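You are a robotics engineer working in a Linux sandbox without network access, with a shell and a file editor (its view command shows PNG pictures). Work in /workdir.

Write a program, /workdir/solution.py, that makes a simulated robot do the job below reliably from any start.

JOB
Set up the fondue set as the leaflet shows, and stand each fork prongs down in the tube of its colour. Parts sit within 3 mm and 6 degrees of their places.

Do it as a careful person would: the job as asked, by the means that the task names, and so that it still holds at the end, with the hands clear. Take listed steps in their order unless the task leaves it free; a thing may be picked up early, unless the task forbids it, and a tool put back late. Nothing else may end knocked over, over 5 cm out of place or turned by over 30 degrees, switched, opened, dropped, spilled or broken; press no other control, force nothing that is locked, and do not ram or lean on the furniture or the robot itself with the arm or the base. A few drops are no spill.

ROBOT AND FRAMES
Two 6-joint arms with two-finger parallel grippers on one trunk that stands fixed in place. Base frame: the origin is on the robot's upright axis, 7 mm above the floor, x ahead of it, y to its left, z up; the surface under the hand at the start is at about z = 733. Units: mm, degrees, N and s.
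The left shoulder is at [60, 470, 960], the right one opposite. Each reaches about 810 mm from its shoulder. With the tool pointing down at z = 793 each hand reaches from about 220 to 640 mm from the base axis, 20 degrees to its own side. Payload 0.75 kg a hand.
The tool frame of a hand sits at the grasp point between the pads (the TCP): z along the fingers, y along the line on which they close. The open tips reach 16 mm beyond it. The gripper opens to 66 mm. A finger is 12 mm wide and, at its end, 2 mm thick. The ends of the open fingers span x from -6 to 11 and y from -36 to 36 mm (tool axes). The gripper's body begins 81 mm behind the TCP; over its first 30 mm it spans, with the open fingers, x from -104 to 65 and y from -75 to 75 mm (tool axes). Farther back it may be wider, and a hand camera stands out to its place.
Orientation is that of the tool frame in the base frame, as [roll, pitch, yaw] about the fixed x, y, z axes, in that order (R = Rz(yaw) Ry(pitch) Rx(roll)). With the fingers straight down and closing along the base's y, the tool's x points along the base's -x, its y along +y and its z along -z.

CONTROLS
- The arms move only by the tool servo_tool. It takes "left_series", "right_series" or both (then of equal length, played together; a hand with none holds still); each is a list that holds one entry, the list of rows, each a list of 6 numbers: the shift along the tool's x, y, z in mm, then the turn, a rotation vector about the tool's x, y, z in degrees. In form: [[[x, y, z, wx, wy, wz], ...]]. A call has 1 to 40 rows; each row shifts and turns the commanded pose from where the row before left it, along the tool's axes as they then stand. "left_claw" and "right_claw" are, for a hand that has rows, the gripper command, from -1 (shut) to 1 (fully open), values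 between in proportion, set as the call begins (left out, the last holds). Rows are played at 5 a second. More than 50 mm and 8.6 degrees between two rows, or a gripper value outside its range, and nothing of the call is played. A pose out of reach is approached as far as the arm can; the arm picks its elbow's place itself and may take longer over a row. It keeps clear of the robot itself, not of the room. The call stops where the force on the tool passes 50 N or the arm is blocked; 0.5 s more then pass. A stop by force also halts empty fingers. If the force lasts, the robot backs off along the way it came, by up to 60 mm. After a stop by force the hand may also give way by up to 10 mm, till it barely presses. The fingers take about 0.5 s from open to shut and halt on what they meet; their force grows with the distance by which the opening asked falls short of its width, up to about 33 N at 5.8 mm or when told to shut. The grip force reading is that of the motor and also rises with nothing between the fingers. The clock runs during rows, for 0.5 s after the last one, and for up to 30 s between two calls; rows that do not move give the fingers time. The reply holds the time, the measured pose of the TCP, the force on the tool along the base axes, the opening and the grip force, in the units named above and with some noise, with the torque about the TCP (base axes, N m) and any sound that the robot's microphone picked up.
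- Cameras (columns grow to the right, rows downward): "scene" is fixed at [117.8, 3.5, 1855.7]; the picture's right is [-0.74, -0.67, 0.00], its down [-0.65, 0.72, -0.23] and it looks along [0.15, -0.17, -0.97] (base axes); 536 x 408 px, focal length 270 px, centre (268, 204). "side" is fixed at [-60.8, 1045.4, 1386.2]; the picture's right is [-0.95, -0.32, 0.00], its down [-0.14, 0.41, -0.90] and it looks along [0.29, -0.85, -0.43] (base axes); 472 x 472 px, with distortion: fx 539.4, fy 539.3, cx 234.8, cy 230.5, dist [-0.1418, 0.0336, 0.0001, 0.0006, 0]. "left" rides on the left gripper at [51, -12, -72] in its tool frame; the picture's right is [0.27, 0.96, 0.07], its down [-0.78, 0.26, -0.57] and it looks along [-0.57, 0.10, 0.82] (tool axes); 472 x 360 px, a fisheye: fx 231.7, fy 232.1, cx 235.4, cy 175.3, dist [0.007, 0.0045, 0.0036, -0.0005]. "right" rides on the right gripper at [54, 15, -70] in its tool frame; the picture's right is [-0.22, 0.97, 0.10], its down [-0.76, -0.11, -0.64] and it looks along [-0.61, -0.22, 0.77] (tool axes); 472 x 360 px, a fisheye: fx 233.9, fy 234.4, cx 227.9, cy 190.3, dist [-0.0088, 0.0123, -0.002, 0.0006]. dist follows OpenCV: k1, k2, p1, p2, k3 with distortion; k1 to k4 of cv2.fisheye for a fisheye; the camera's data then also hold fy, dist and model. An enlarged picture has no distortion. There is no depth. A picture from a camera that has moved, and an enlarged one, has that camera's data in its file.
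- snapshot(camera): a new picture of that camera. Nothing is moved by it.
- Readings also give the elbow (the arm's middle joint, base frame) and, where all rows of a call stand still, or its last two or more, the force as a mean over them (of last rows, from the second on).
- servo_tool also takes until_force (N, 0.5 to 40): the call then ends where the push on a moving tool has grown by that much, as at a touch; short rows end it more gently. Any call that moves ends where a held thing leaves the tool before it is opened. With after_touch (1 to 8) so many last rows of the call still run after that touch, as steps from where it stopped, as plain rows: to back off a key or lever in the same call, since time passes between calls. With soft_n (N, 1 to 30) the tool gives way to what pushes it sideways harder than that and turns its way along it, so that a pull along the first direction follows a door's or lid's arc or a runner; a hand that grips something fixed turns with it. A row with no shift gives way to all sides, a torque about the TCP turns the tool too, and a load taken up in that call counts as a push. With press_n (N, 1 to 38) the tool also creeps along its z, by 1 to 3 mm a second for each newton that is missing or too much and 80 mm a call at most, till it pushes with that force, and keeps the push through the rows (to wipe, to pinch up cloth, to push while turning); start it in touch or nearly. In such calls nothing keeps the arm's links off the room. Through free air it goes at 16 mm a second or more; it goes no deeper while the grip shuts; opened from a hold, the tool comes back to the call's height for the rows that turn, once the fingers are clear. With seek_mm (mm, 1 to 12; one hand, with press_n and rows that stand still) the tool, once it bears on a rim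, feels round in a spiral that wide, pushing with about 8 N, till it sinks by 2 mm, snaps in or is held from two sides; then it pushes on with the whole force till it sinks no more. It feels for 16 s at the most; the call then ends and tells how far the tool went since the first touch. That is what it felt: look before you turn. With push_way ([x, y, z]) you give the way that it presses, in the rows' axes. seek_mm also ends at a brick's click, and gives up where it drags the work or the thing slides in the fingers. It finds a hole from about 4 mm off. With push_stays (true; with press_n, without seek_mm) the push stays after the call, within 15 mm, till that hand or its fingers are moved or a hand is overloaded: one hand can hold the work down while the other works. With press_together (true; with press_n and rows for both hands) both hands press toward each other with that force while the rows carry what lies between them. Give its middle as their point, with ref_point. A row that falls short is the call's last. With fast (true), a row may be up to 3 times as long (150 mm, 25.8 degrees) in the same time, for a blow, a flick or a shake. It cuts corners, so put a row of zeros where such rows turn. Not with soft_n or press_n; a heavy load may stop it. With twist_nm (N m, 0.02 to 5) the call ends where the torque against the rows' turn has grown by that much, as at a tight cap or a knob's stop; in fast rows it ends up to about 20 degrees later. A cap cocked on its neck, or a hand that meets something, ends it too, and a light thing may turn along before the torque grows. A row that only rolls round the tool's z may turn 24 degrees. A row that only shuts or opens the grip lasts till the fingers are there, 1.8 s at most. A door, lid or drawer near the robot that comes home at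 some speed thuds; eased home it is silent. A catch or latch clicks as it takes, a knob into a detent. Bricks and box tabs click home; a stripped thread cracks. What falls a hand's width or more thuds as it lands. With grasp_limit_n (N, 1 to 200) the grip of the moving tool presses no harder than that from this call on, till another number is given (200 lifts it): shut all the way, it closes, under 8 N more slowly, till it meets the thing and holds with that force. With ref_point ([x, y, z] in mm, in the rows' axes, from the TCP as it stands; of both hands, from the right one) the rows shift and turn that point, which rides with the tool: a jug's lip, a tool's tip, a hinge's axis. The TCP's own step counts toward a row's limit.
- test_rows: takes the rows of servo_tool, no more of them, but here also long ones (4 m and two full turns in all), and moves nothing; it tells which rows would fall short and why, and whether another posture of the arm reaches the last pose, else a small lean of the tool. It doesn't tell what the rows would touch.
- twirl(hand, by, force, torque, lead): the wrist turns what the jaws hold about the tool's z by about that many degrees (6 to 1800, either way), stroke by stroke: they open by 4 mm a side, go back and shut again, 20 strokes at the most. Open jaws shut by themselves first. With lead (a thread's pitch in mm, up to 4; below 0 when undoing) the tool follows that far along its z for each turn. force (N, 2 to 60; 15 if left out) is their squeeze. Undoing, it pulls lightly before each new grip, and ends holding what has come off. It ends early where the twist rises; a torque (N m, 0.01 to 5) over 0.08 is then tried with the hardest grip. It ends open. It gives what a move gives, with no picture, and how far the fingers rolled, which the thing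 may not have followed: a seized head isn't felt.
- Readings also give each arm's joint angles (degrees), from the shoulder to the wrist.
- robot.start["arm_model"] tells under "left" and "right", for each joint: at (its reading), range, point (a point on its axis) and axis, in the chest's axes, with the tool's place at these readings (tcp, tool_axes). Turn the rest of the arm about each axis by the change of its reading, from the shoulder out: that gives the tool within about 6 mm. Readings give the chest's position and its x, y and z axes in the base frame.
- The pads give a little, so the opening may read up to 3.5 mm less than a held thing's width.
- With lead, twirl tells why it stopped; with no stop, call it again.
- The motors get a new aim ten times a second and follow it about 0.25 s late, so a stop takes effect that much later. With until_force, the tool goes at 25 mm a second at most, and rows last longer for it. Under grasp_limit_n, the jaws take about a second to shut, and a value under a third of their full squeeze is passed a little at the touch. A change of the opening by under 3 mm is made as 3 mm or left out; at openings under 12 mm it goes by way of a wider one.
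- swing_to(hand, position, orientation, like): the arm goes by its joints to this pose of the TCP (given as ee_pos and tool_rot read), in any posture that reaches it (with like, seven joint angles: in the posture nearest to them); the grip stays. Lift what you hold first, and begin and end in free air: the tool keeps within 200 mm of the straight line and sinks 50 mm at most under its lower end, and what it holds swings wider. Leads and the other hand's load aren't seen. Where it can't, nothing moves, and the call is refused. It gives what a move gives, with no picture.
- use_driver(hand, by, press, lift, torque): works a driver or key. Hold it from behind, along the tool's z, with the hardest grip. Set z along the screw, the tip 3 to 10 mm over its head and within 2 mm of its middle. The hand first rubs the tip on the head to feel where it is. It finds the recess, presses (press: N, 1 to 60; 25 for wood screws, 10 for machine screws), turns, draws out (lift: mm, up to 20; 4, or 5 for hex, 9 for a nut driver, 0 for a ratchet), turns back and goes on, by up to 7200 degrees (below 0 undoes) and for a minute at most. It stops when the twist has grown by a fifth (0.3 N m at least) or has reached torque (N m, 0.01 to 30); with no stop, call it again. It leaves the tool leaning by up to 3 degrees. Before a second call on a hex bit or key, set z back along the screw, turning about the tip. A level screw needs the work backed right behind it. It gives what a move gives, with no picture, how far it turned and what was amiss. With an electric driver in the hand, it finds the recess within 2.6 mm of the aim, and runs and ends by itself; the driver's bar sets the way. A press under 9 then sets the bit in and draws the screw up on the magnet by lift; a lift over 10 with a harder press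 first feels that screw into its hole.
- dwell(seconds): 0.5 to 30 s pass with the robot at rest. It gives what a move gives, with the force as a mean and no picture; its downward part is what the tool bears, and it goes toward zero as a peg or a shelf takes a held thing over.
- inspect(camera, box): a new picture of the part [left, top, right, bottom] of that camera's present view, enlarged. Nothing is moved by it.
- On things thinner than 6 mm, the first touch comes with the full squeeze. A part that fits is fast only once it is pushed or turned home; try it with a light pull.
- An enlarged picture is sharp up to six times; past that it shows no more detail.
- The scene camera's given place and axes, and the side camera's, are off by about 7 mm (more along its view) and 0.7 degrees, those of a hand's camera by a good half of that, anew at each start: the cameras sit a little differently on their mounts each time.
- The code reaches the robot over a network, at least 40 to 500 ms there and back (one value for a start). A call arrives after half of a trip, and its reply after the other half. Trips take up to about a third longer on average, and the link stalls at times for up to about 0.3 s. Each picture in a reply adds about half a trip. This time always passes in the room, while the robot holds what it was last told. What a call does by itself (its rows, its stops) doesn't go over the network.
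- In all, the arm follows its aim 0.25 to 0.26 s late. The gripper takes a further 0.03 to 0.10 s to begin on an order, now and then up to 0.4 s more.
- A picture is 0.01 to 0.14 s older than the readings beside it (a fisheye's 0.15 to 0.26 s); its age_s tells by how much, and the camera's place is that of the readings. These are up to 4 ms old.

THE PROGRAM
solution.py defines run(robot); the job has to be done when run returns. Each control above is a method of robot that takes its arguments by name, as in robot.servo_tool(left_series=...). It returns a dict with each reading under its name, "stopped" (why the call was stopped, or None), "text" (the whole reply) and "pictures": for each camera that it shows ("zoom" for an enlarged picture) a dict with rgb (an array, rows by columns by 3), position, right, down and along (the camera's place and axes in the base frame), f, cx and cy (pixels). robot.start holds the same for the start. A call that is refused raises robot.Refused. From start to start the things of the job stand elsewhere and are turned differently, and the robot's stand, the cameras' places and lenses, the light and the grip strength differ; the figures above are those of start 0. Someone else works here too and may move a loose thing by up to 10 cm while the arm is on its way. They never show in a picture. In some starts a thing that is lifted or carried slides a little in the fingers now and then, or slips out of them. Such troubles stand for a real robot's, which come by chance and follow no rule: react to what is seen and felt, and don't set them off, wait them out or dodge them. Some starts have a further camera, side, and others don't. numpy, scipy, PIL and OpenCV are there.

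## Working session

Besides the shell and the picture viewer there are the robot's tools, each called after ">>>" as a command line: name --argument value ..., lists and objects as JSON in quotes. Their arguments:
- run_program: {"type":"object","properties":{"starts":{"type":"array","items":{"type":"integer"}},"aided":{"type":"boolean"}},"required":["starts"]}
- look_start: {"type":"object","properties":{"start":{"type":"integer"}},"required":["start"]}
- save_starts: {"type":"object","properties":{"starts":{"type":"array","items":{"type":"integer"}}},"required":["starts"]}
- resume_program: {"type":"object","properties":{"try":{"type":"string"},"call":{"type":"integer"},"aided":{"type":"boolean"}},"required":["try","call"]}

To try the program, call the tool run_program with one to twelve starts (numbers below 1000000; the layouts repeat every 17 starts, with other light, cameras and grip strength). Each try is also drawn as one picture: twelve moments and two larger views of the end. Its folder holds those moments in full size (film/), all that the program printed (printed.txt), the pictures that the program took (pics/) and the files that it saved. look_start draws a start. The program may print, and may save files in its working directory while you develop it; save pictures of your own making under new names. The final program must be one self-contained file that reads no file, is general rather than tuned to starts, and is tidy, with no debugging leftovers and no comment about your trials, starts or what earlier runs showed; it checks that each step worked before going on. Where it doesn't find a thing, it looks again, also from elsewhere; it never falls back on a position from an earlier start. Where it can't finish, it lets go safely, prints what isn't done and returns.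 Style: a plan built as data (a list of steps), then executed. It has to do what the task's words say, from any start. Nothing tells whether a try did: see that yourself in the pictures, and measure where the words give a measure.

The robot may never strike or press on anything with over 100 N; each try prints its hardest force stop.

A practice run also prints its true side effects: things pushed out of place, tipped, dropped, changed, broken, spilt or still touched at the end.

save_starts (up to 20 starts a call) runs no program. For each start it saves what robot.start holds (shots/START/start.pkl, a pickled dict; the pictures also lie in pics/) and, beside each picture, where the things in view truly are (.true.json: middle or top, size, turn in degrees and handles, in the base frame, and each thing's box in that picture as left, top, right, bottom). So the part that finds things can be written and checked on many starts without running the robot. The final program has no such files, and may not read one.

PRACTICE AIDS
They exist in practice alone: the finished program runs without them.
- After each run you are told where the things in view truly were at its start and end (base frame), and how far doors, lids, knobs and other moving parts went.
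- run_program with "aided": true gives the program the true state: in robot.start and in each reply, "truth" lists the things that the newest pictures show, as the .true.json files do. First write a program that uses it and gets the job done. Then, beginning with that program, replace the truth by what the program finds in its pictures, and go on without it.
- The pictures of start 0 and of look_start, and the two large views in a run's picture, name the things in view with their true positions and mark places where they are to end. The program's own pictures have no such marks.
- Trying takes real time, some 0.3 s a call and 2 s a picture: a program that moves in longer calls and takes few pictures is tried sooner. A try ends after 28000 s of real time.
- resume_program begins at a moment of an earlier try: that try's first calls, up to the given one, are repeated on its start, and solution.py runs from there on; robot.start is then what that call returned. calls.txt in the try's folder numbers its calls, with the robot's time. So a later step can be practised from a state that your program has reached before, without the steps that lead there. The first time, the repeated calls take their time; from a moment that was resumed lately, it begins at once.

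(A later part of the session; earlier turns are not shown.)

```bash
cd /workdir && cat src/c_parts.py src/h_world.py
```

```text
# ---------------------------------------------------------------------------
# The parts of the set: their shapes, and the ways to grip them
# ---------------------------------------------------------------------------

HERE = np.eye(4)
FINGER_TIP, FINGER_MIDDLE, FINGER_HALF = 16.0, 3.0, 5.7
TIPS = np.array([FINGER_MIDDLE, 0, FINGER_TIP])
WIDEST = 66.0


@dataclass
class Grasp:
    """The tool's pose in the part's frame, the width gripped, and the opening that passes over it."""
    at: np.ndarray
    width: float
    opening: float
    cost: float


def pinches(point, closing, down, width, opening, depth, leans, cost=0.0):
    """Grasps of a point that lean from the direction down, with the finger tips so deep beyond it."""
    found = []
    for y, lean in itertools.product((unit(closing), -unit(closing)), leans):
        slant = math.radians(min(abs(lean), 35))
        inset = (depth - FINGER_HALF * math.sin(slant)) / math.cos(slant)
        frame = pose(point, np.c_[np.cross(y, down), y, down])
        at = frame @ turn(1, lean) @ shift(-FINGER_MIDDLE, 0, inset - FINGER_TIP)
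        found.append(Grasp(at, width, opening, cost + (lean / 40) ** 2))
    return found


def all_round(grasps, angles):
    return [Grasp(turn(2, a) @ g.at, g.width, g.opening, g.cost) for a in angles for g in grasps]


@dataclass
class Kind:
    name: str
    shape: Shape
    rests: tuple = (HERE,)      # the poses in which it lies on a table
    period: float = 360.0       # the turn about its z that leaves it as it was
    mass: float = 0.0
    level: bool = True          # whether it is carried without being tipped
    anchor: tuple = (0, 0, 0)   # the point by which it is searched for
    slender: bool = False       # whether it is guided by a look at its foot, and may end turned any way
    has_handle: bool = False    # whether it is round but for a handle
    thin: bool = False          # whether it is hard to grip where it lies flat
    variants: tuple = ()        # other shapes that it may show in the same pose
    grasps: list = field(default_factory=list)

    def __post_init__(self):
        self.points = self.shape.surface(5.0)
        self.sole = 0.85 * self.points[self.points[:, 2] < 1.5]
        self.grips = np.array([grasp.at for grasp in self.grasps])
        pitch = self.period if self.period and not self.slender else 15
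        self.turns = np.array([turn(2, angle) for angle in np.arange(0, 360, pitch)])


def burner_handle(z):
    return (Block((-2.8, -50.3, z - 1.5), (2.8, -34, z + 1.5), fillet=0.01),
            Block((-5.7, -88, z - 5.1), (5.7, -50.3, z + 5.1), fillet=2))


def fork_shape(angle):
    """A fork whose prongs are turned by this angle against the faces of its handle."""
    long, at = ((0, 4), (1, 5), (2, 6), (3, 7)), turn(2, angle)
    return Shape(Block((-6, -6, 180), (6, 6, 205), fillet=2), Block((-6, -6, 125), (6, 6, 180), fillet=2),
                 Round(HERE, 38.5, 125, 2, edges="flank bottom"),
                 Wedge((26, -4.1, 4.1, -0.9, 0.9), (38.5, -2.2, 2.2, -0.9, 0.9), long, at),
                 Wedge((23.5, -1.4, 1.4, -0.9, 0.9), (26, -1.4, 1.4, -0.9, 0.9), ((0, 1), (2, 3)), at),
                 *[Wedge((0, 3.3, 3.7, -0.9, 0.9), (26, 1.25, 4.1, -0.9, 0.9), (*long, (1, 2)), at @ turn(2, half))
                   for half in (0, 180)], clarity=0.82)


def ring_pinches():
    """Grasps across the ring's band. Firm ones reach below it. Where it lies flat, only the fingers' tips
    can bite, with one corner if they lean, and that corner is brought onto the x axis."""
    firm, weak = (pinches((64, 0, 2.5), X_AXIS, -UP, 28, 42, depth, FAR_LEANS) for depth in (8, 3.9))
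    return firm + [Grasp(turn(2, np.clip(12 * g.at[1, 2], -4, 4)) @ g.at, g.width, g.opening, 6 + 10 * g.cost)
                   for g in weak]


X_AXIS, Y_AXIS = np.eye(3)[:2]
LEANS = (-40, -30, -20, -10, 0, 10, 20, 30, 40)
FAR_LEANS = (-56, -47, -38, -27, -14, 0, 14, 27, 38, 47, 56)
SLAB_CORNER = (140, 90, 15)
SEAT = shift(-45, 0, 15)
SOCKETS = [SEAT @ polar(66, angle) for angle in (90, 210, 330)]
TUBES = [shift(112, y, 15) for y in (-66, -22, 22, 66)]
BLOCK_HOLES = [shift(x, 0, 5) for x in (-42, 0, 42)]
FLOOR = shift(z=2)      # of the seat, the sockets and the tubes
POT_HANDLE = shift(-70, 0, 49.6) @ turn(1, -84.4)
POT_WALL = turn(1, 3.6)[:3, :3]

SLAB = Kind("slab", Shape(
    Block((-140, -90, 0), SLAB_CORNER),
    Round(SEAT, 0, 6.3, 39, bore=35, edges="bore"), Round(SEAT, 6.3, 8, 39, bore=36.5, edges="top bore"),
    *[Round(at, 0, 23.9, 10, bore=6.3, edges="bore flank") for at in SOCKETS],
    *[Round(at, 23.9, 25, 10, bore=7.5, edges="top bore") for at in SOCKETS],
    *[Round(at, 0, 58, 7.8, bore=4.8, edges="flank") for at in TUBES],
    *[Round(at, 58, 70, 9.2, bore=4.8, edges="bottom flank bore") for at in TUBES],
    *[Round(at, 70, 72, 9.2, bore=7, edges="top bore") for at in TUBES]),
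    grasps=[grasp for at, angle in itertools.product(SOCKETS, range(0, 180, 20))
            for grasp in pinches(apply(at, 15 * UP), turn(2, angle)[:3, 0], -UP, 20, 32, 7, LEANS,
                                 norm(at[:2, 3]) / 20)])

CUP = Kind("burner cup", Shape(
    Round(HERE, 1, 22, 34, bore=31.1), Round(HERE, 0, 4, 33, edges=""), *burner_handle(14.4)),
    mass=0.03, has_handle=True, grasps=pinches((0, -64, 14.4), X_AXIS, -UP, 11.4, 26, 9, LEANS)
    + all_round(pinches((32, 0, 17), X_AXIS, -UP, 4, 18, 6, LEANS, 1.0), range(-30, 211, 30)))

TIN = Kind("fuel tin", Shape(Round(HERE, 0, 28, 29.25), Round(HERE, 27, 28, 27.05, edges="top")),
           period=0, mass=0.03, grasps=pinches((0, 0, 25), Y_AXIS, -UP, 59, WIDEST, 4.5, LEANS))

COVER = Kind("burner cover", Shape(
    Round(HERE, 0, 15, 34, bore=13), *[Round(polar(22, a), 14, 15, 3.35, edges="top") for a in range(0, 360, 45)],
    *burner_handle(9.5)),
    mass=0.02, has_handle=True, grasps=pinches((0, -64, 9.5), X_AXIS, -UP, 11.4, 26, 7.5, LEANS)
    + all_round(pinches((22.8, 0, 13), X_AXIS, -UP, 22, 33, 2.5, LEANS, 2.0), range(-45, 226, 45)))

LEG = Kind("stove leg", Shape(
    Round(HERE, 0, 80, 6), Round(HERE, 80, 87, 3.4, edges="flank"), Round(HERE, 87, 89, 3.4, 1.3, edges="top flank")),
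    rests=(HERE, shift(z=6) @ turn(1, 90) @ shift(z=-44)), period=0, mass=0.02, level=False,
    grasps=pinches((0, 0, 68), Y_AXIS, -UP, 12, 26, 7, (-65, -50, -40, -30, -20, 20, 30, 40, 50, 65))
    + pinches((0, 0, 66), Y_AXIS, -X_AXIS, 12, 26, 4.5, (-45, -35, 35, 45), 2.0))

RING = Kind("iron ring", Shape(
    Round(HERE, 0, 5, 78, bore=50), *[Round(polar(66, a), 4, 5, 4, edges="top") for a in (90, 210, 330)]),
    period=120, mass=0.13, thin=True, grasps=all_round(ring_pinches(), (-15, 15, 45, 75)))

POT = Kind("caquelon", Shape(
    Round(HERE, 0, 7.3, 57, 60.7, edges="bottom flank"),
    Round(HERE, 7.3, 29, 60.7, 71.8, bore=61.5, edges="flank top"),
    Round(HERE, 29, 63.6, 71.8, 74, bore=70.9, edges="top bore flank"),
    Round(POT_HANDLE, 3, 22.3, 5.9, edges="flank"), Round(POT_HANDLE, 22.3, 82.8, 8.9)),
    mass=0.21, has_handle=True,
    grasps=all_round(pinches((71.9, 0, 54), POT_WALL @ X_AXIS, POT_WALL @ -UP, 3, 24, 10, FAR_LEANS),
                     range(-135, 136, 15)))

FORK = Kind("fork", fork_shape(0), rests=(shift(z=6) @ turn(1, -90) @ shift(z=-102.5),), period=90, mass=0.01,
            level=False, anchor=(0, 0, 192.5), slender=True, variants=(fork_shape(90),),
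            grasps=pinches((0, 0, 158), Y_AXIS, -X_AXIS, 12, 24, 4.3, range(-40, 41, 8))
            + pinches((0, 0, 150), Y_AXIS, -X_AXIS, 12, 22, 2, range(-30, 31, 10), 2.0))

BLOCK = Kind("leg block", Shape(Block((-62, -26, 0), (62, 26, 25))), period=180)

REST = Kind("wooden rest", Shape(
    Block((-40, -75, 0), (-30, 75, 12)), Block((30, -75, 0), (40, 75, 12)), Block((-30, -7, 0), (30, 7, 5))),
    period=180)

LEAFLET = Kind("leaflet", Shape(Block((-210, 0, -2), (210, 297, 0), turn(0, 62), fillet=0.01),
                                Block((59, 13, 0), (166, 82, 0.1), turn(0, 62), fillet=0.01)))

# The forks' caps and the tubes' collars against grey, as logarithms: red over green, and yellow over blue.
COLOURS = {"red": (0.74, 0.5), "yellow": (0.04, 0.76), "green": (-0.45, 0.12), "blue": (-0.29, -0.52)}


# ---------------------------------------------------------------------------
# The world: all things, and looking at them
# ---------------------------------------------------------------------------

@dataclass
class Shot:
    """A picture, the frame of its camera, and the arm that carries the camera."""
    image: Image
    camera: Frame
    arm: Arm = None

    @property
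    def back(self):
        """The base frame in the picture's axes."""
        return inverse(self.camera.pose @ self.image.turned)


def upright_at(place, point):
    """Level axes at a point of a thing that has this pose, in the thing's own frame."""
    return inverse(place) @ shift(*apply(place, point))


class World:
    def __init__(self, robot):
        self.robot, self.belief = robot, Belief()
        self.table = Frame(self.belief, None, shift(z=733), loose((0, 0, 8, 0.03, 0.03, 0)))
        self.overview = robot.start["pictures"]["scene"]
        self.overhead = Frame(self.belief, None, camera_pose(self.overview), loose((7, 7, 12, 0.7, 0.7, 0.7)))
        self.arms = [Arm(robot, self.belief, side) for side in ("right", "left")]
        self.things = [Thing(self.belief, kind) for kind in (SLAB, LEAFLET, POT, RING, REST, BLOCK, COVER, CUP, TIN)]
        (self.slab, self.leaflet, self.pot, self.ring, self.rest, self.block,
         self.cover, self.cup, self.tin) = self.things
        self.forks = [Thing(self.belief, FORK, colour) for colour in COLOURS]
        self.legs = [Thing(self.belief, LEG) for _ in SOCKETS]
        self.things += self.forks + self.legs

    def others(self, thing=None):
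        return [other for other in self.things if other.located and other is not thing]

    def other_arm(self, arm):
        return next(other for other in self.arms if other is not arm)

    def screens(self, shot, thing):
        """All that may hide a thing in a picture."""
        back = shot.back
        screens = [(other.shape, back @ other.pose, 0.8) for other in self.others(thing)]
        for arm in self.arms:
            if arm is shot.arm:
                screens.append((whole_fingers(round(arm.opening)), back @ arm.hand.pose, 0.5))
            elif not arm.parked:
                screens += [(shape, back @ place, 2.0) for shape, place in arm.body()]
        return screens

    def absorb(self, shot, thing, fit):
        self.belief.absorb(thing, shot.camera, shot.image.turned @ fit.at, fit.information, fit.pull)

    def measure(self, shot, thing, jolt=None, news=True, margin=0.04):
        """Fits a thing to a picture; a jolt is how it may have been shifted, which has to fit better by a margin.
        A good fit is taken in if it shows such a shift, or if the view is a new one."""
        screens, expected = self.screens(shot, thing), shot.back @ thing.pose
        covariance = self.belief.doubt(thing, shot.camera)

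        def best_fit(doubt):
            return max((Sighting(shot.image, shape, screens).fit(expected, doubt)
                        for shape in (thing.shape, *thing.kind.variants)), key=lambda fit: fit.score)

        fit = best_fit(covariance)
        if jolt is not None:
            shifted = best_fit(covariance + jolt)
            margin += 25 / max(shifted.length, 1) if thing is self.slab or thing.seated else 0
            lowest = apply(inverse(shot.back @ self.table.pose) @ shifted.at, thing.kind.points)[:, 2].min()
            if (shifted.good and shifted.score > fit.score + margin and lowest > -5
                    and shifted.length > max(0.6 * fit.length, 25)):
                thing.loosen(jolt)
                fit, news, covariance = shifted, True, covariance + jolt
        if fit.good and thing.kind.has_handle:
            # A round body fits however it is turned, so its handle is sought to both sides.
            sighting, twist = Sighting(shot.image, thing.shape, screens), loose((0, 0, 0, 0, 0, 8))
            turned = max((sighting.settle(fit.at @ turn(2, angle), expected, covariance + twist, 2.5)
                          for angle in (-12, -8, -4, 4, 8, 12)), key=lambda fit: fit.score)
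            if (turned.score - fit.score) * fit.length > 15 and turned.length > fit.length - 15:
                thing.loosen(twist)
                fit, news = turned, True
        if fit.good and news:
            self.absorb(shot, thing, fit)
        return fit

    def settle(self):
        """Lets the arms come to rest, since a picture is older than the readings beside it."""
        if not all(arm.settled for arm in self.arms):
            reply = self.robot.dwell(seconds=0.5)
            for arm in self.arms:
                arm.note(reply)
                arm.settled = True

    def shots(self, arm, points, most=2, widest=220):
        """Enlarged pictures from a hand's camera that cover the points."""
        self.settle()
        size, pixels = np.array(arm.lens["rgb"].shape[1::-1]), arm.fisheye(points)
        pixels = pixels[((pixels > 0) & (pixels < size)).all(1) & (np.linalg.norm(pixels - size / 2, axis=1) < 215)]
        groups = [pixels] if len(pixels) else []
        while 0 < len(groups) < most and np.ptp(groups[0], axis=0).max() > widest:
            along = groups[0][:, np.ptp(groups[0], axis=0).argmax()]
            first = along < (along.min() + along.max()) / 2
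            groups = sorted([groups[0][first], groups[0][~first], *groups[1:]], key=lambda g: -np.ptp(g, axis=0).max())
        found = []
        for group in groups:
            half = np.clip(np.ptp(group, axis=0).max() / 2 + 12, 50, widest / 2 + 20)
            middle = np.clip((group.min(0) + group.max(0)) / 2, half, size - half)
            found.append(self.enlarge(arm, [*(middle - half), *(middle + half)]))
        return found

    def zoom(self, arm, box):
        picture = self.robot.inspect(camera=arm.side, box=[float(side) for side in box])["pictures"]["zoom"]
        arm.note_tool(camera_pose(picture) @ inverse(arm.camera.nominal))
        return picture

    def enlarge(self, arm, box):
        return Shot(Image(self.zoom(arm, box)), arm.camera, arm)

    def look(self, arm, points, things, most=2):
        """Measures things (each with its jolt) round the points; returns the most telling fit of each."""
        shots = self.shots(arm, points, most)
        return {thing: max([self.measure(shot, thing, jolt) for shot in shots] or [Fit(HERE)],
                           key=lambda fit: (fit.good, fit.length)) for thing, jolt in things}

    def top_shot(self):
        """The table from the overhead camera."""
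        height = self.table.pose[2, 3]
        whole = self.robot.snapshot(camera="scene")["pictures"]["scene"]
        tiles = [self.robot.inspect(camera="scene", box=box)["pictures"]["zoom"] for box in tile_boxes(whole, height)]
        return Shot(join_tiles(whole, tiles, self.overhead.pose, height), self.overhead)

    def top_shot_by(self, arm):
        """The table as far as a hand's camera sees it."""
        self.settle()
        size = np.array(arm.lens["rgb"].shape[1::-1])
        corners = [size * (x, y) for x in (0.08, 0.44) for y in (0.03, 0.49)]
        tiles = [self.zoom(arm, [*corner, *(corner + 0.48 * size)]) for corner in corners]
        return Shot(join_tiles(tiles[0], tiles[1:], arm.camera.pose, self.table.pose[2, 3]), arm.camera, arm)

    def still_there(self, thing):
        fit = self.measure(self.top_shot(), thing, news=False)
        return fit.good or fit.hidden

    def survey(self):
        """Checks from above that the things are where they are believed to be, and searches for the others."""
        shot = self.top_shot()
        for thing in self.others():
            fit = self.measure(shot, thing, news=False)
            if thing.parent is self.table or thing.parent is self.slab and fit.length > 600:
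                fit = self.measure(shot, thing, self.nudge(thing), False, 0.2 if thing.seated else 0.06)
            gone = thing.parent is self.table and not (fit.good or fit.hidden)
            if gone or thing.misses_at(thing.pose) > 1:
                thing.parent = None
        self.search(shot, self.things)
        return shot

    def search(self, shot, things):
        lost = [thing for thing in things if thing.parent is None]
        search = TopSearch(shot.image) if lost else None
        for thing in lost:
            if thing.kind is LEG and self.block.located and not thing.missed:
                thing.put(self.block, BLOCK_HOLES[self.legs.index(thing)], loose((0.4, 0.4, 0.3, 1, 1, 0)))
            else:
                self.find(shot, search, thing)

    def nudge(self, thing, distance=5.0, angle=5.0):
        """The covariance of a push along the table."""
        lying = tilt_of(thing.pose) > 45
        return loose((distance, distance, 0, 0, 0, angle if thing.kind.period or lying else 0),
                     upright_at(thing.pose, thing.shape.middle * lying))

    def grey(self, shot):
        """The tone of the slab's top."""
        spots = [[x, y, 15] for x in range(30, 90, 10) for y in range(-80, 81, 10)]
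        tones = shot.image.colours(apply(shot.back @ self.slab.pose, spots)) if self.slab.located else []
        return np.median(tones, 0) if len(tones) else np.zeros(3)

    def weights(self, shot, search, thing):
        """How likely it is, from what else lies there and from the colour, that the anchor is over each cell."""
        cells = search.cells.reshape(-1, 3)
        weights = np.ones(len(cells))
        if thing is self.rest:
            weights *= np.linalg.norm(cells - self.ring.local[:3, 3], axis=1) < 30 if self.ring.located else 0
        else:
            eye = inverse(shot.back)[:3, 3]
            for other in self.others(thing):
                back = inverse(other.pose)
                covered = other.shape.hides(apply(back @ self.table.pose, cells), apply(back, eye), 0.0)
                weights[covered] *= 0.6 if other in (self.slab, self.rest) else 0.2
        if thing is self.leaflet and self.slab.located:
            weights *= cells[:, 0] > self.slab.local[0, 3] - 50
        if thing.colour:
            pixels = shot.image.pixels(apply(shot.back @ self.table.pose, search.cells + [0, 0, 12]))
            tones = cv2.remap(shot.image.smooth(1.5), pixels.astype(np.float32), None, cv2.INTER_LINEAR)
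            weights *= likeness(tones, self.grey(shot), thing.colour).ravel()
        return weights.reshape(search.cells.shape[:2])

    def find(self, shot, search, thing):
        """Searches the table for a thing and gives it its place."""
        kind, shape, table = thing.kind, thing.shape, shot.back @ self.table.pose
        if thing is self.block:
            shape = Shape(*shape.solids, *[Round(hole, 20, 80, 6) for leg, hole in zip(self.legs, BLOCK_HOLES)
                                           if leg.parent is thing or not (leg.parent or leg.missed)])
        sighting = Sighting(shot.image, shape, self.screens(shot, thing))
        weights = self.weights(shot, search, thing)
        pitch, fits = max(2.0, 170 / (kind.shape.radius + norm(kind.anchor - kind.shape.middle))), []
        for rest in kind.rests:
            period = kind.period if tilt_of(rest) < 45 else 360
            yaws = yaw_of(thing.local) + np.arange(-period / 2, period / 2 or 1, pitch)
            if kind is LEAFLET:
                yaws = np.arange(-135, -45, pitch)
            for place in search.candidates(table, shape, kind.anchor, rest, yaws, weights, 4):
                sigma = (25 if kind is LEAFLET else 2.5, 2.5, 8, 0.5, 0.5, pitch if period else 0)
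                about = HERE if kind is LEAFLET else upright_at(place, kind.anchor)
                fits.append((sighting.fit(table @ place, loose(sigma, about)), place, period))
        for fit, place, _ in fits:
            doubts = thing.misses_at(self.table.pose @ place) + (apply(place, shape.middle)[0] < NEAR_EDGE)
            fit.score *= 0.8 ** doubts * (fit.length > 1.5 * kind.shape.radius)
        fit, place, period = max(fits, key=lambda entry: entry[0].score, default=(Fit(HERE), HERE, 0))
        if fit.good:
            lifted, sigma = self.footing(thing, place)
            thing.put(self.table, lifted, loose((40, 40, *sigma, 20 if period else 0), upright_at(place, kind.anchor)))
            self.absorb(shot, thing, fit)

    def footing(self, thing, place):
        """The pose of a thing on what lies under it, and the doubt about its height and its tilt."""
        if thing is self.leaflet:
            return place, (3, 2, 2)
        if thing is self.ring and (not self.rest.located or gap(self.rest.local, place)[0] < 25):
            return shift(z=12) @ place, (0.3, 0.2, 0.2)
        points = apply(self.table.pose @ place, thing.kind.points)
        touched = [other for other in self.others(thing) if thing.kind.mass
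                   and other.shape.distance(apply(inverse(other.pose), points)).min() < -4]
        return (shift(z=10) @ place, (8, 8, 8)) if touched else (place, (0.2, 0.15, 0.15))

    def tube_colours(self, shot):
        """The tube that belongs to each colour."""
        rim = [polar(8.2, angle, 72)[:3, 3] for angle in range(0, 360, 20)]
        tones = [shot.image.colours(apply(shot.back @ self.slab.pose @ tube, rim)) for tube in TUBES]
        shades = np.array([chroma(np.median(t, 0) - self.grey(shot)) if len(t) else np.zeros(2) for t in tones])
        order = max(itertools.permutations(range(len(TUBES))),
                    key=lambda order: (shades[list(order)] * list(COLOURS.values())).sum())
        return {colour: TUBES[k] for colour, k in zip(COLOURS, order)}
```

```bash
cd /workdir && cat x_pot.py x_modes.py; cat dev_tail.py; cat lg.sh fin.sh show.sh build.sh t_mv.py
```

```text
_centre=Worker.centre
def centre(self,arm,step,aim):
    if arm.held.kind is not POT: return _centre(self,arm,step,aim)
    for k in range(9):
        mode='ABC'[k%3]; a=np.radians(40+120*(k//3)); offer=(2.5*np.cos(a),2.5*np.sin(a))
        arm.load(POT.mass); arm.hover(*aim(*offer),10,1.0); arm.sink(*aim(*offer),1); self.look_at_place(arm,step,0)
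        e0=arm.offset(*aim()); n0=G['call']
        if mode=='A': _centre(self,arm,step,aim)
        else:
            arm.load(0.0 if mode=='B' else 0.4*POT.mass)
            for tol in (1.0,1.3,1.6):
                arm.hover(*aim(),0 if mode=='B' else 0.8,0.7*tol,5,free=False); arm.sink(*aim(),0.4); self.look_at_place(arm,step,0)
                if norm(arm.offset(*aim())[:2])<tol: break
        e=arm.offset(*aim()); log('CENTRE',mode,'%.1f'%norm(e0[:2]),'%.1f'%norm(e[:2]),'%.1f'%e[2],'%.1f'%gap(arm.hand.pose,aim()[0])[1],G['call']-n0)
Worker.centre=centre
_mp=make_plan
def make_plan(w,t): return _mp(w,t)[:8]
def experiment(robot):
    world=World(robot); arm=world.arms[0]; np.set_printoptions(precision=2); one=np.ones(6); e6=np.eye(6)[5]; rng=np.random.default_rng(0)
    def test(name,f,n=12):
        arm.swing(flat(520,-400,1060,10)@turn(1,150)); arm.play([arm.command+2*one]); q0=arm.command.copy(); L=[]
        for k in range(n): arm.play(f(q0,k)); L.append(arm.command-arm.joints)
        L=np.array(L); d=np.diff(L,axis=0); log(name,'mean',L.mean(0),'sd',d.std(0)/2**.5)
        if name in 'EF': log('\n',L)
    test('A',lambda q0,k:[arm.command+.2*n*one for n in(1,2,3)])
    test('B',lambda q0,k:[arm.command+n*(.2*one+2*e6) for n in(1,2,3)])
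    test('C',lambda q0,k:[arm.command+.6*one])
    test('D',lambda q0,k:[arm.command+.6*one+5*e6])
    test('E',lambda q0,k:[q0-4*one,q0-4*one,q0-2*one,q0-one,q0])
    test('F',lambda q0,k:[q0-4*one,q0-4*one,q0-2*one,q0-rng.uniform(.7,1.3,6),q0])
    test('G',lambda q0,k:[q0-4*one,q0-4*one,q0-2*one,q0-one,q0+.05*k*one])
    test('H',lambda q0,k:[arm.command+.6*one,arm.command+.6*one+3*e6,arm.command+.6*one+3*e6])

# ======== dev instrumentation ========
import time, traceback, pickle, os
np.set_printoptions(precision=1,suppress=True,linewidth=200)
LOG=open('log.txt','w'); G={'truth':[], 'n':0,'clock':0,'t0':time.time(),'call':0,'shots':[]}
def log(*a): print('%5.0f #%d'%(G['clock'],G['call']),*a,file=LOG,flush=True)
class Spy:
    def __init__(s,r): s.r=r; s.start=r.start; s.Refused=r.Refused
    def __getattr__(s,n):
        def f(**k):
            r=getattr(s.r,n)(**k); G['call']+=1; G['clock']=r.get('clock',G['clock']); G['reply']=r
            if r.get('truth'): G['truth']=r['truth']
            if r.get('stopped'): log('STOPPED',*[r[s+k] for s in('left','right') if s in r['stopped'] for k in('_wrist_force','_joint angles','_opening')])
            for line in r.get('text','').split('\n'):
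                if any(w in line.lower() for w in('sound','thud','click','heard')): log('SOUND',line[:150])
            return r
        return f
def wrapm(cls,name,after=None,before=None):
    old=getattr(cls,name)
    def new(*a,**k):
        if before: before(*a,**k)
        r=old(*a,**k)
        if after: after(r,*a,**k)
        return r
    setattr(cls,name,staticmethod(new) if isinstance(cls.__dict__[name],staticmethod) else new)
def sd(w,a,b): return np.sqrt(np.diag(w.belief.doubt(a,b)))
def _pre(w,shot,thing,jolt=None,news=True,margin=0): G['pre']=shot.back@thing.pose
def _meas(fit,w,shot,thing,jolt=None,news=True,margin=0):
    G["w"]=w
    if not shot.arm and jolt is None and (thing.parent is w.table or thing.parent is w.slab and fit.length>600): return
    if not hasattr(shot,'n'): G['n']+=1; shot.n=G['n']; shot.out=np.ascontiguousarray((255*(shot.image.rgb[...,::-1]/255.)**.7).astype('u1'))
    if not shot.arm:
        mv=gap(G['pre'],shot.back@thing.pose); G.setdefault('top',[]).append('%s%s %.2f/%d%s'%(thing.name.split()[-1 if not thing.colour else 0][:4],'*'*thing.seated,fit.score,fit.length,' MOVED %.1f %.1f'%mv if sum(mv)>.01 else ''))
        draw(shot.out,w,shot,thing,(0,0,255) if fit.score>SEEN else (255,0,255)); return
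    c=shift(*thing.shape.middle); d=unstep(inverse(G['pre']@c)@fit.at@c)
    log('   pic',shot.n,thing.name,'score %.2f len %d'%(fit.score,fit.length),'d',d,'' if fit.score>SEEN else 'MISS')
    if fit.length>0:
        draw(shot.out,w,shot,thing,(0,0,255) if fit.score>SEEN else (255,0,255)); cv2.imwrite('o%03d.jpg'%shot.n,shot.out,[1,85])
    if KEEP and shot.arm: G['shots'].append(dict(n=shot.n,name=thing.name,kind=thing.kind.name,pic=dict(rgb=shot.image.rgb,f=shot.image.f,cx=shot.image.centre[0]+.5,cy=shot.image.centre[1]+.5),at=shot.back@thing.pose,pre=G['pre'],score=fit.score,hand=shot.back@shot.arm.hand.pose,opening=shot.arm.opening,held=shot.arm.held is thing,table=shot.back@w.table.pose,others=[(t.kind.name,shot.back@t.pose) for t in w.others(thing)]))
KEEP=False
wrapm(World,'measure',_meas,_pre)
def true_rel(w,thing):
    """truth of a thing (nearest of its kind) relative to the true slab, next to the belief"""
    T=G['truth']; sl=[t for t in T if t['name']=='slate slab']; c=apply(thing.pose,CENTRE[thing.kind.name]); C=[t for t in T if NAMES.get(t['name']) is thing.kind]
    if sl: G['slab']=flat(*sl[0]['centre'],sl[0]['yaw'])@shift(z=-43.5)
    if not C or 'slab' not in G: return ''
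    t=min(C,key=lambda t:norm(c-t['centre'])); rel=apply(inverse(G['slab']),t['centre'])
    return 'true %s yaw %.0f tilt %s belief-true %s'%(rel,wrap(t['yaw']-yaw_of(G['slab'])),t['tilt'],apply(inverse(w.slab.pose),c)-rel)
def _look(r,w,arm,points,things,most=2):
    th=things[-1][0]; log('  ',th.name,'tilt %.1f'%tilt_of(th.pose),true_rel(w,th),*(['inhand',th.local[:3,3],'sd',sd(w,th,w.slab)[:3]] if th is arm.held and th.kind is FORK else []))
wrapm(World,'look',_look)
wrapm(World,'find',lambda r,w,sh,se,th:log('find',th.name,(th.middle,round(tilt_of(th.pose)),true_rel(w,th)) if th.located else 'NOT FOUND'))
def _srv(shot,w):
    log('survey',', '.join(G.pop('top',[])))
    if hasattr(shot,'n'): cv2.imwrite('s%03d.jpg'%shot.n,shot.out,[1,80])
wrapm(World,'survey',_srv)
def _ins(r,k,step): log('DONE',step.part.name,'error %.2f'%step.error(),unstep(inverse(step.place)@step.part.local),true_rel(k.world,step.part))
wrapm(Worker,'install',_ins)
wrapm(Worker,'find_mount',lambda f,k,arm:log('mount',k.world.belief.mean[arm.camera.index]))
wrapm(Worker,'calibrate',lambda r,k,arm:log('calib',arm.side,'off',k.world.belief.mean[arm.offsets],'base',k.world.belief.mean[arm.base.index],'cam',k.world.belief.mean[arm.camera.index],'sd',sd(k.world,arm.hand,k.world.slab)))
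wrapm(Planner,'move_for',lambda m,p,th,*a,**k:log('MOVE',th.name,m.arm.side,'cost %.1f'%m.cost,'grasp',[g is m.grasp for g in th.kind.grasps].index(True),'final' if m.spot is None else apply(m.spot,th.shape.middle),'real %.0f'%(time.time()-G['t0'])))
def _str(r,arm,tool,*a,**k): log('     straight err',arm.hand.pose[:3,3]-tool[:3,3],'%.1f'%gap(arm.hand.pose,tool)[1],'open',arm.opening)
wrapm(Arm,'straight',_str)
def _crp(r,arm,tool,point,*a,**k): log('     creep err',apply(arm.hand.pose,point)-apply(tool,point),'%.1f'%gap(arm.hand.pose,tool)[1],'sl',''.join('-0+'[int(round(v))+1] for v in arm.slack),'open',arm.opening)
wrapm(Arm,'creep',_crp)
wrapm(Arm,'grip',lambda r,arm,o,*a,**k:log('   grip',o,'->',arm.opening,G['reply'][arm.side+'_grip_force']))
G['moves']=[]
wrapm(Arm,'regain',None,lambda arm:log('REGAIN',arm.side,arm.friction.mean.T.ravel()))
def _fb(arm,path,free=True): G['mv']=dict(side=arm.side,q0=arm.joints.copy(),goal=path[-1],rows=len(path),free=free,s0=arm.slack.copy())
def _fa(r,arm,path,free=True):
    fr=chain(arm.joints); lev=np.zeros(6)
    if arm.held and arm.mass: m=apply(fr[-1]@arm.held.local,arm.held.shape.middle); lev=np.array([np.cross(m-f[:3,3],UP)@f[:3,k] for f,k in zip(fr,JOINT_AXES)])
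    G['moves'].append(dict(G['mv'],q=arm.joints.copy(),cmd=arm.command.copy(),slack=arm.slack.copy(),held=arm.held.kind.name if arm.held and arm.mass else '',lev=lev,F=np.r_[G['reply'][arm.side+'_wrist_force'],G['reply'][arm.side+'_moment']],call=G['call']))
wrapm(Arm,'follow',_fa,_fb)
wrapm(Worker,'travel',lambda r,k,arm,tool:log('   travel',arm.side,'err',arm.hand.pose[:3,3]-tool[:3,3],'q',np.round(arm.joints).astype(int),'open',arm.opening))
wrapm(Worker,'entered',lambda r,th,t,d:log('   entered',r,'%.1f %.1f'%(apply(th.pose-t,th.kind.sole)[:,2].max(),norm(apply(th.pose-t,d*UP)[:2]))))
wrapm(Arm,'sink',lambda r,arm,tool,point,*a:log('   sink',arm.offset(tool,point)))
wrapm(Arm,'hover',lambda r,arm,tool,point,h,*a,**k:log('   hover',h,arm.offset(tool,point)))
_init=Trouble.__init__
def dump(w,name):
    fr=[w.table,w.overhead]+w.things+[f for a in w.arms for f in(a.base,a.hand,a.camera)]; ix=lambda f:next((i for i,g in enumerate(fr) if g is f),None)
    pickle.dump(dict(mean=w.belief.mean,cov=w.belief.covariance,frames=[(ix(f.parent),f.nominal,getattr(f,'seated',0)) for f in fr],arms=[dict(joints=a.joints,opening=a.opening,claw=a.claw,parked=a.parked,held=ix(a.held)) for a in w.arms],ground=G.get('ground')),open(name,'wb'))
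wrapm(Planner,'mark_ground',lambda r,p:G.update(ground=p.ground))
def _ti(s,*a):
    log('TROUBLE',*a); _init(s,*a)
    if 'w' in G: dump(G['w'],'state%d.pkl'%G['call'])
Trouble.__init__=_ti
_run=run
def run(robot):
    pickle.dump({k:v for k,v in robot.start.items()},open('start.pkl','wb'))
    try: (experiment if 'experiment' in globals() else _run)(Spy(robot))
    except Exception: log(traceback.format_exc()); print(traceback.format_exc()[-160:])
    final(); log('END real %.0f'%(time.time()-G['t0']))
    pickle.dump(G['moves'],open('moves.pkl','wb'))
    if KEEP: pickle.dump(G['shots'],open('shots.pkl','wb'))
_print=print
def print(*a,**k):
    if 'file' in k or not str(a[0]).startswith('Trouble'): _print(*a,**k)
_mk=make_plan
def make_plan(w,t): G['plan']=_mk(w,t); return G['plan']
def final():
    w=G.get('w')
    for st in G.get('plan',[]):
        if st.part: log('FINAL',st.part.name,'tries',st.tries,'error %.2f'%st.error(),true_rel(w,st.part))
#!/bin/bash
# short view of the logs of a run
for d in runs/$1_start*; do echo "== ${d##*start}: $(grep END $d/log.txt | tr -s ' ') $(grep -E 'TROUBLE|SOUND|Error|NOT FOUND' $d/log.txt | sed -E 's/^ *[0-9]+ //; s/TROUBLE (the )?//; s/ arm was stopped \(stopped in row/ stop/; s/\((left|right) hand\): (the)?//; s/\(the readings.*//; s/held thing left the tool.*/slip/; s/force on the tool.*/force/; s/ +/ /g' | cut -c1-60 | head -${2:-12} | tr '\n' ';')"; echo "   $(grep -o -E '[a-z]+\*? [0-9./]+ MOVED [0-9. ]+' $d/log.txt | awk '$4>3||/\*/{printf "%s %s/%s; ",$1,$4,$5}' | cut -c1-120) $(grep DONE $d/log.txt | sed -E 's/.*DONE (burner |fuel |stove |iron )?(...).*error ([0-9.]+).*/\2 \3/' | awk '$2>0.45{printf "%s %s ",$1,$2}') offers+$(grep -c -E 'hover (8.5|20.5|12.5|25.5|11.5|9.5|72.5)' $d/log.txt | awk '{print $1-12}')"; done
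#!/bin/bash
# true end poses against targets (aided runs)
python3 - $1 <<'P'
import sys,glob,re,numpy as np
T={'cup':((-52,-26,-16),-15),'tin':((-45,0,-9),None),'cover':((-38,-26,3),15),'ring':((-45,0,56),None),'caquelon':((-84.3,0,92),0)}
for f in sorted(glob.glob('runs/%s_start*/log.txt'%sys.argv[1]),key=lambda f:int(re.search(r'start(\d+)',f)[1])):
    out=[];n=0
    for l in open(f):
        if 'FINAL' not in l: continue
        n+=1; m=re.search(r'(\w+) tries (\d) error (\S+) true \[(.*?)\] yaw (\S+)',l)
        if m and m[1] in T:
            p,y=T[m[1]]; t=np.array(m[4].split(),float); yaw=float(m[5])
            if y is not None:
                r={'cup':(0,-27),'cover':(0,-27),'caquelon':(-39.3,0)}[m[1]]; c,s=np.cos(np.radians(yaw)),np.sin(np.radians(yaw)); d=np.hypot(t[0]-(c*r[0]-s*r[1])+45,t[1]-(s*r[0]+c*r[1]))
                out.append('%s %.1f/%.1f/%+.0f(%s)'%(m[1][:3],d,np.hypot(*(t-p)[:2]),yaw-y,m[3][1:]))
            else: out.append('%s %.1f'%(m[1][:3],np.hypot(*(t-p)[:2])))
    print(re.search(r'start(\d+)',f)[1],n,' '.join(out))
P
#!/bin/bash
# show.sh RUN START FROM TO [exclude-regex] [width]
awk -v a=$3 -v b=$4 '{n=substr($2,2)+0; if(n>=a&&n<=b)print}' runs/$1_start$2/log.txt | grep -v -E "${5:-creep|hover}" | sed -E 's/^ *[0-9]+ //; s/ +/ /g; s/\[ /[/g; s/ \]/]/g; s/belief-true/b-t/; s/score //' | cut -c1-${6:-130}
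#!/bin/bash
# build.sh            -> final program;  build.sh dev [extra.py] -> instrumented
cd /workdir
cat src/*.py > solution.py
if [ "$1" = dev ]; then cat devtools.py dev_tail.py $2 >> solution.py; fi
python3 -m py_compile solution.py && wc -l solution.py
import pickle,sys,numpy as np
np.set_printoptions(precision=1,suppress=True,linewidth=200)
M=pickle.load(open(f'runs/{sys.argv[1]}/moves.pkl','rb'))
for m in M:
    if int(sys.argv[2])<=m['call']<=int(sys.argv[3]) and (len(sys.argv)<5 or m['side']==sys.argv[4]):
        print(m['call'],m['side'][0],'rows',m['rows'],'q',m['q'],'goal-q',m['goal']-m['q'],'cmd-q',m['cmd']-m['q'],'F',m['F'][:3])
```

```bash
cd /workdir && grep -n -E "MOVE|TROUBLE|STOPPED" runs/038_start41/log.txt | cut -c1-220 | head -50; grep -n "MOVE iron" runs/03[4-8]_start{7,24,41}/log.txt 2>/dev/null| cut -c1-160
```

```text
40:  103 #68 MOVE burner cup right cost 17.2 grasp 61 final real 132
130:  201 #143 MOVE fuel tin right cost 6.8 grasp 8 final real 219
228:  296 #214 MOVE burner cover right cost 7.6 grasp 1 [ 415.9 -241.1  747.7] real 302
264:  359 #246 MOVE burner cover right cost 2.3 grasp 8 final real 344
370:  446 #314 MOVE stove leg right cost 13.1 grasp 21 final real 438
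465:  555 #393 MOVE stove leg right cost 7.5 grasp 9 final real 544
574:  670 #480 MOVE stove leg right cost 0.6 grasp 4 final real 657
639:  743 #534 survey slab 0.68/2679, leaf 0.62/1670, caqu 0.63/1282, ring 0.78/1120, rest 0.64/670, bloc 0.67/527 MOVED 2.5 2.0, cove* 0.61/667, cup* 0.71/146, tin* 0.00/0, red 0.68/551, yell 0.65/563, gree 0.69/545, bl
640:  743 #534 MOVE iron ring left cost 52.2 grasp 30 [415.9 -66.1 741.7] real 725
658:  773 #549 STOPPED [-4.4, 2.9, -1.0] [24.3, 55.9, 0.0, 63.9, 39.4, 45.5, 104.6] 26.0
660:  774 #550 TROUBLE the left arm was stopped (stopped in row 11 (left hand): the force on the tool passed its limit at 50 N (the readings are from after the stop); the commanded pose is now the measured one)
682:  806 #584 survey slab 0.68/2678, leaf 0.61/1670, caqu 0.63/1282, ring 0.79/1120, rest 0.67/646 MOVED 4.7 0.9, bloc 0.67/527, cove* 0.61/667, cup* 0.72/146, tin* 0.00/0, red 0.68/551, yell 0.66/563, gree 0.68/545, bl
683:  806 #584 MOVE iron ring left cost 41.6 grasp 8 [430.9 -66.1 741.8] real 778
705:  843 #603 STOPPED [-5.4, 2.8, 0.7] [23.5, 57.4, 0.0, 61.7, 40.4, 47.0, 101.5] 26.5
707:  844 #604 TROUBLE the left arm was stopped (stopped in row 13 (left hand): the force on the tool passed its limit at 50 N (the readings are from after the stop); the commanded pose is now the measured one)
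726:  873 #635 survey slab 0.68/2678, leaf 0.61/1670, caqu 0.63/1282, ring 0.81/1124, rest 0.67/600 MOVED 8.0 6.7, bloc 0.67/527, cove* 0.61/667, cup* 0.70/146, tin* 0.00/0, red 0.68/551, yell 0.65/563, gree 0.69/545, bl
727:  873 #635 MOVE iron ring left cost 41.1 grasp 8 [415.9 -66.1 741.7] real 831
743:  902 #648 STOPPED [-7.1, 3.7, 0.1] [23.7, 57.3, 0.0, 62.7, 41.9, 45.4, 100.5] 26.5
745:  903 #649 TROUBLE the left arm was stopped (stopped in row 10 (left hand): the force on the tool passed its limit at 50 N (the readings are from after the stop); the commanded pose is now the measured one)
746:  905 #650 STOPPED [-7.5, 2.8, 2.3] [23.7, 56.2, 0.0, 63.3, 39.9, 47.6, 103.0] 26.5
748:  906 #651 TROUBLE the left arm was stopped (stopped in row 8 (left hand): the force on the tool passed its limit at 50 N (the readings are from after the stop); the commanded pose is now the measured one)
767:  933 #682 survey slab 0.68/2679, leaf 0.61/1670, caqu 0.63/1282, ring 0.82/1112, rest 0.66/602 MOVED 3.5 2.0, bloc 0.67/527, cove* 0.62/667, cup* 0.72/146, tin* 0.00/0, red 0.68/551, yell 0.65/563, gree 0.69/545, bl
768:  933 #682 MOVE iron ring left cost 40.7 grasp 13 [415.9 -66.1 741.7] real 883
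784:  963 #695 STOPPED [-6.8, 3.5, -0.3] [24.2, 57.7, 0.0, 61.3, 40.2, 46.2, -77.2] 26.7
786:  964 #696 TROUBLE the left arm was stopped (stopped in row 10 (left hand): the force on the tool passed its limit at 50 N (the readings are from after the stop); the commanded pose is now the measured one)
787:  966 #697 STOPPED [-12.7, 5.5, 1.2] [24.2, 57.0, 0.0, 61.4, 37.5, 49.2, -73.8] 26.7
789:  967 #698 TROUBLE the left arm was stopped (stopped in row 8 (left hand): the force on the tool passed its limit at 50 N (the readings are from after the stop); the commanded pose is now the measured one)
807:  994 #728 survey slab 0.69/2679, leaf 0.61/1670, caqu 0.63/1282, ring 0.81/1112, rest 0.70/570 MOVED 12.2 11.0, bloc 0.67/527, cove* 0.62/667, cup* 0.72/146, tin* 0.00/0, red 0.68/551, yell 0.65/563, gree 0.69/545, 
808:  994 #728 MOVE iron ring left cost 42.4 grasp 8 [415.9 -66.1 741.7] real 938
825: 1024 #742 STOPPED [-8.3, 3.8, 0.8] [23.8, 57.5, 0.0, 62.2, 41.4, 45.1, 100.7] 26.5
827: 1025 #743 TROUBLE the left arm was stopped (stopped in row 10 (left hand): the force on the tool passed its limit at 50 N (the readings are from after the stop); the commanded pose is now the measured one)
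828: 1027 #744 STOPPED [6.5, -2.6, -0.6] [23.7, 56.5, 0.0, 62.4, 39.5, 47.6, 103.4] 26.5
830: 1028 #745 TROUBLE the left arm was stopped (stopped in row 8 (left hand): the force on the tool passed its limit at 50 N (the readings are from after the stop); the commanded pose is now the measured one)
848: 1055 #775 survey slab 0.68/2679, leaf 0.61/1670, caqu 0.63/1282, ring 0.82/1108, rest 0.71/570 MOVED 1.7 0.2, bloc 0.67/527, cove* 0.62/667, cup* 0.72/146, tin* 0.00/0, red 0.68/551, yell 0.65/563, gree 0.69/545, bl
849: 1055 #775 MOVE iron ring left cost 42.7 grasp 13 [415.9 -66.1 741.6] real 992
865: 1085 #788 STOPPED [-6.2, 3.8, -0.1] [24.3, 58.1, 0.0, 60.0, 39.2, 45.9, -75.5] 26.2
867: 1086 #789 TROUBLE the left arm was stopped (stopped in row 10 (left hand): the force on the tool passed its limit at 50 N (the readings are from after the stop); the commanded pose is now the measured one)
888: 1117 #822 survey slab 0.68/2678, leaf 0.61/1670, caqu 0.63/1282, ring 0.82/1108, rest 0.72/610 MOVED 3.2 1.0, bloc 0.67/527, cove* 0.62/667, cup* 0.70/146, tin* 0.00/0, red 0.68/551, yell 0.65/563, gree 0.69/545, bl
runs/034_start24/log.txt:698: 1033 #575 MOVE iron ring left cost 27.6 grasp 30 [428.4 -69.3 741.6] real 925
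runs/034_start24/log.txt:740: 1116 #612 MOVE iron ring right cost 8.6 grasp 74 final real 975
runs/036_start41/log.txt:589:  702 #491 MOVE iron ring left cost 27.5 grasp 30 [430.3 -66.9 741.7] real 718
runs/036_start41/log.txt:630:  769 #540 MOVE iron ring right cost 9.9 grasp 74 final real 775
runs/038_start41/log.txt:640:  743 #534 MOVE iron ring left cost 52.2 grasp 30 [415.9 -66.1 741.7] real 725
runs/038_start41/log.txt:683:  806 #584 MOVE iron ring left cost 41.6 grasp 8 [430.9 -66.1 741.8] real 778
runs/038_start41/log.txt:727:  873 #635 MOVE iron ring left cost 41.1 grasp 8 [415.9 -66.1 741.7] real 831
runs/038_start41/log.txt:768:  933 #682 MOVE iron ring left cost 40.7 grasp 13 [415.9 -66.1 741.7] real 883
runs/038_start41/log.txt:808:  994 #728 MOVE iron ring left cost 42.4 grasp 8 [415.9 -66.1 741.7] real 938
runs/038_start41/log.txt:849: 1055 #775 MOVE iron ring left cost 42.7 grasp 13 [415.9 -66.1 741.6] real 992
```

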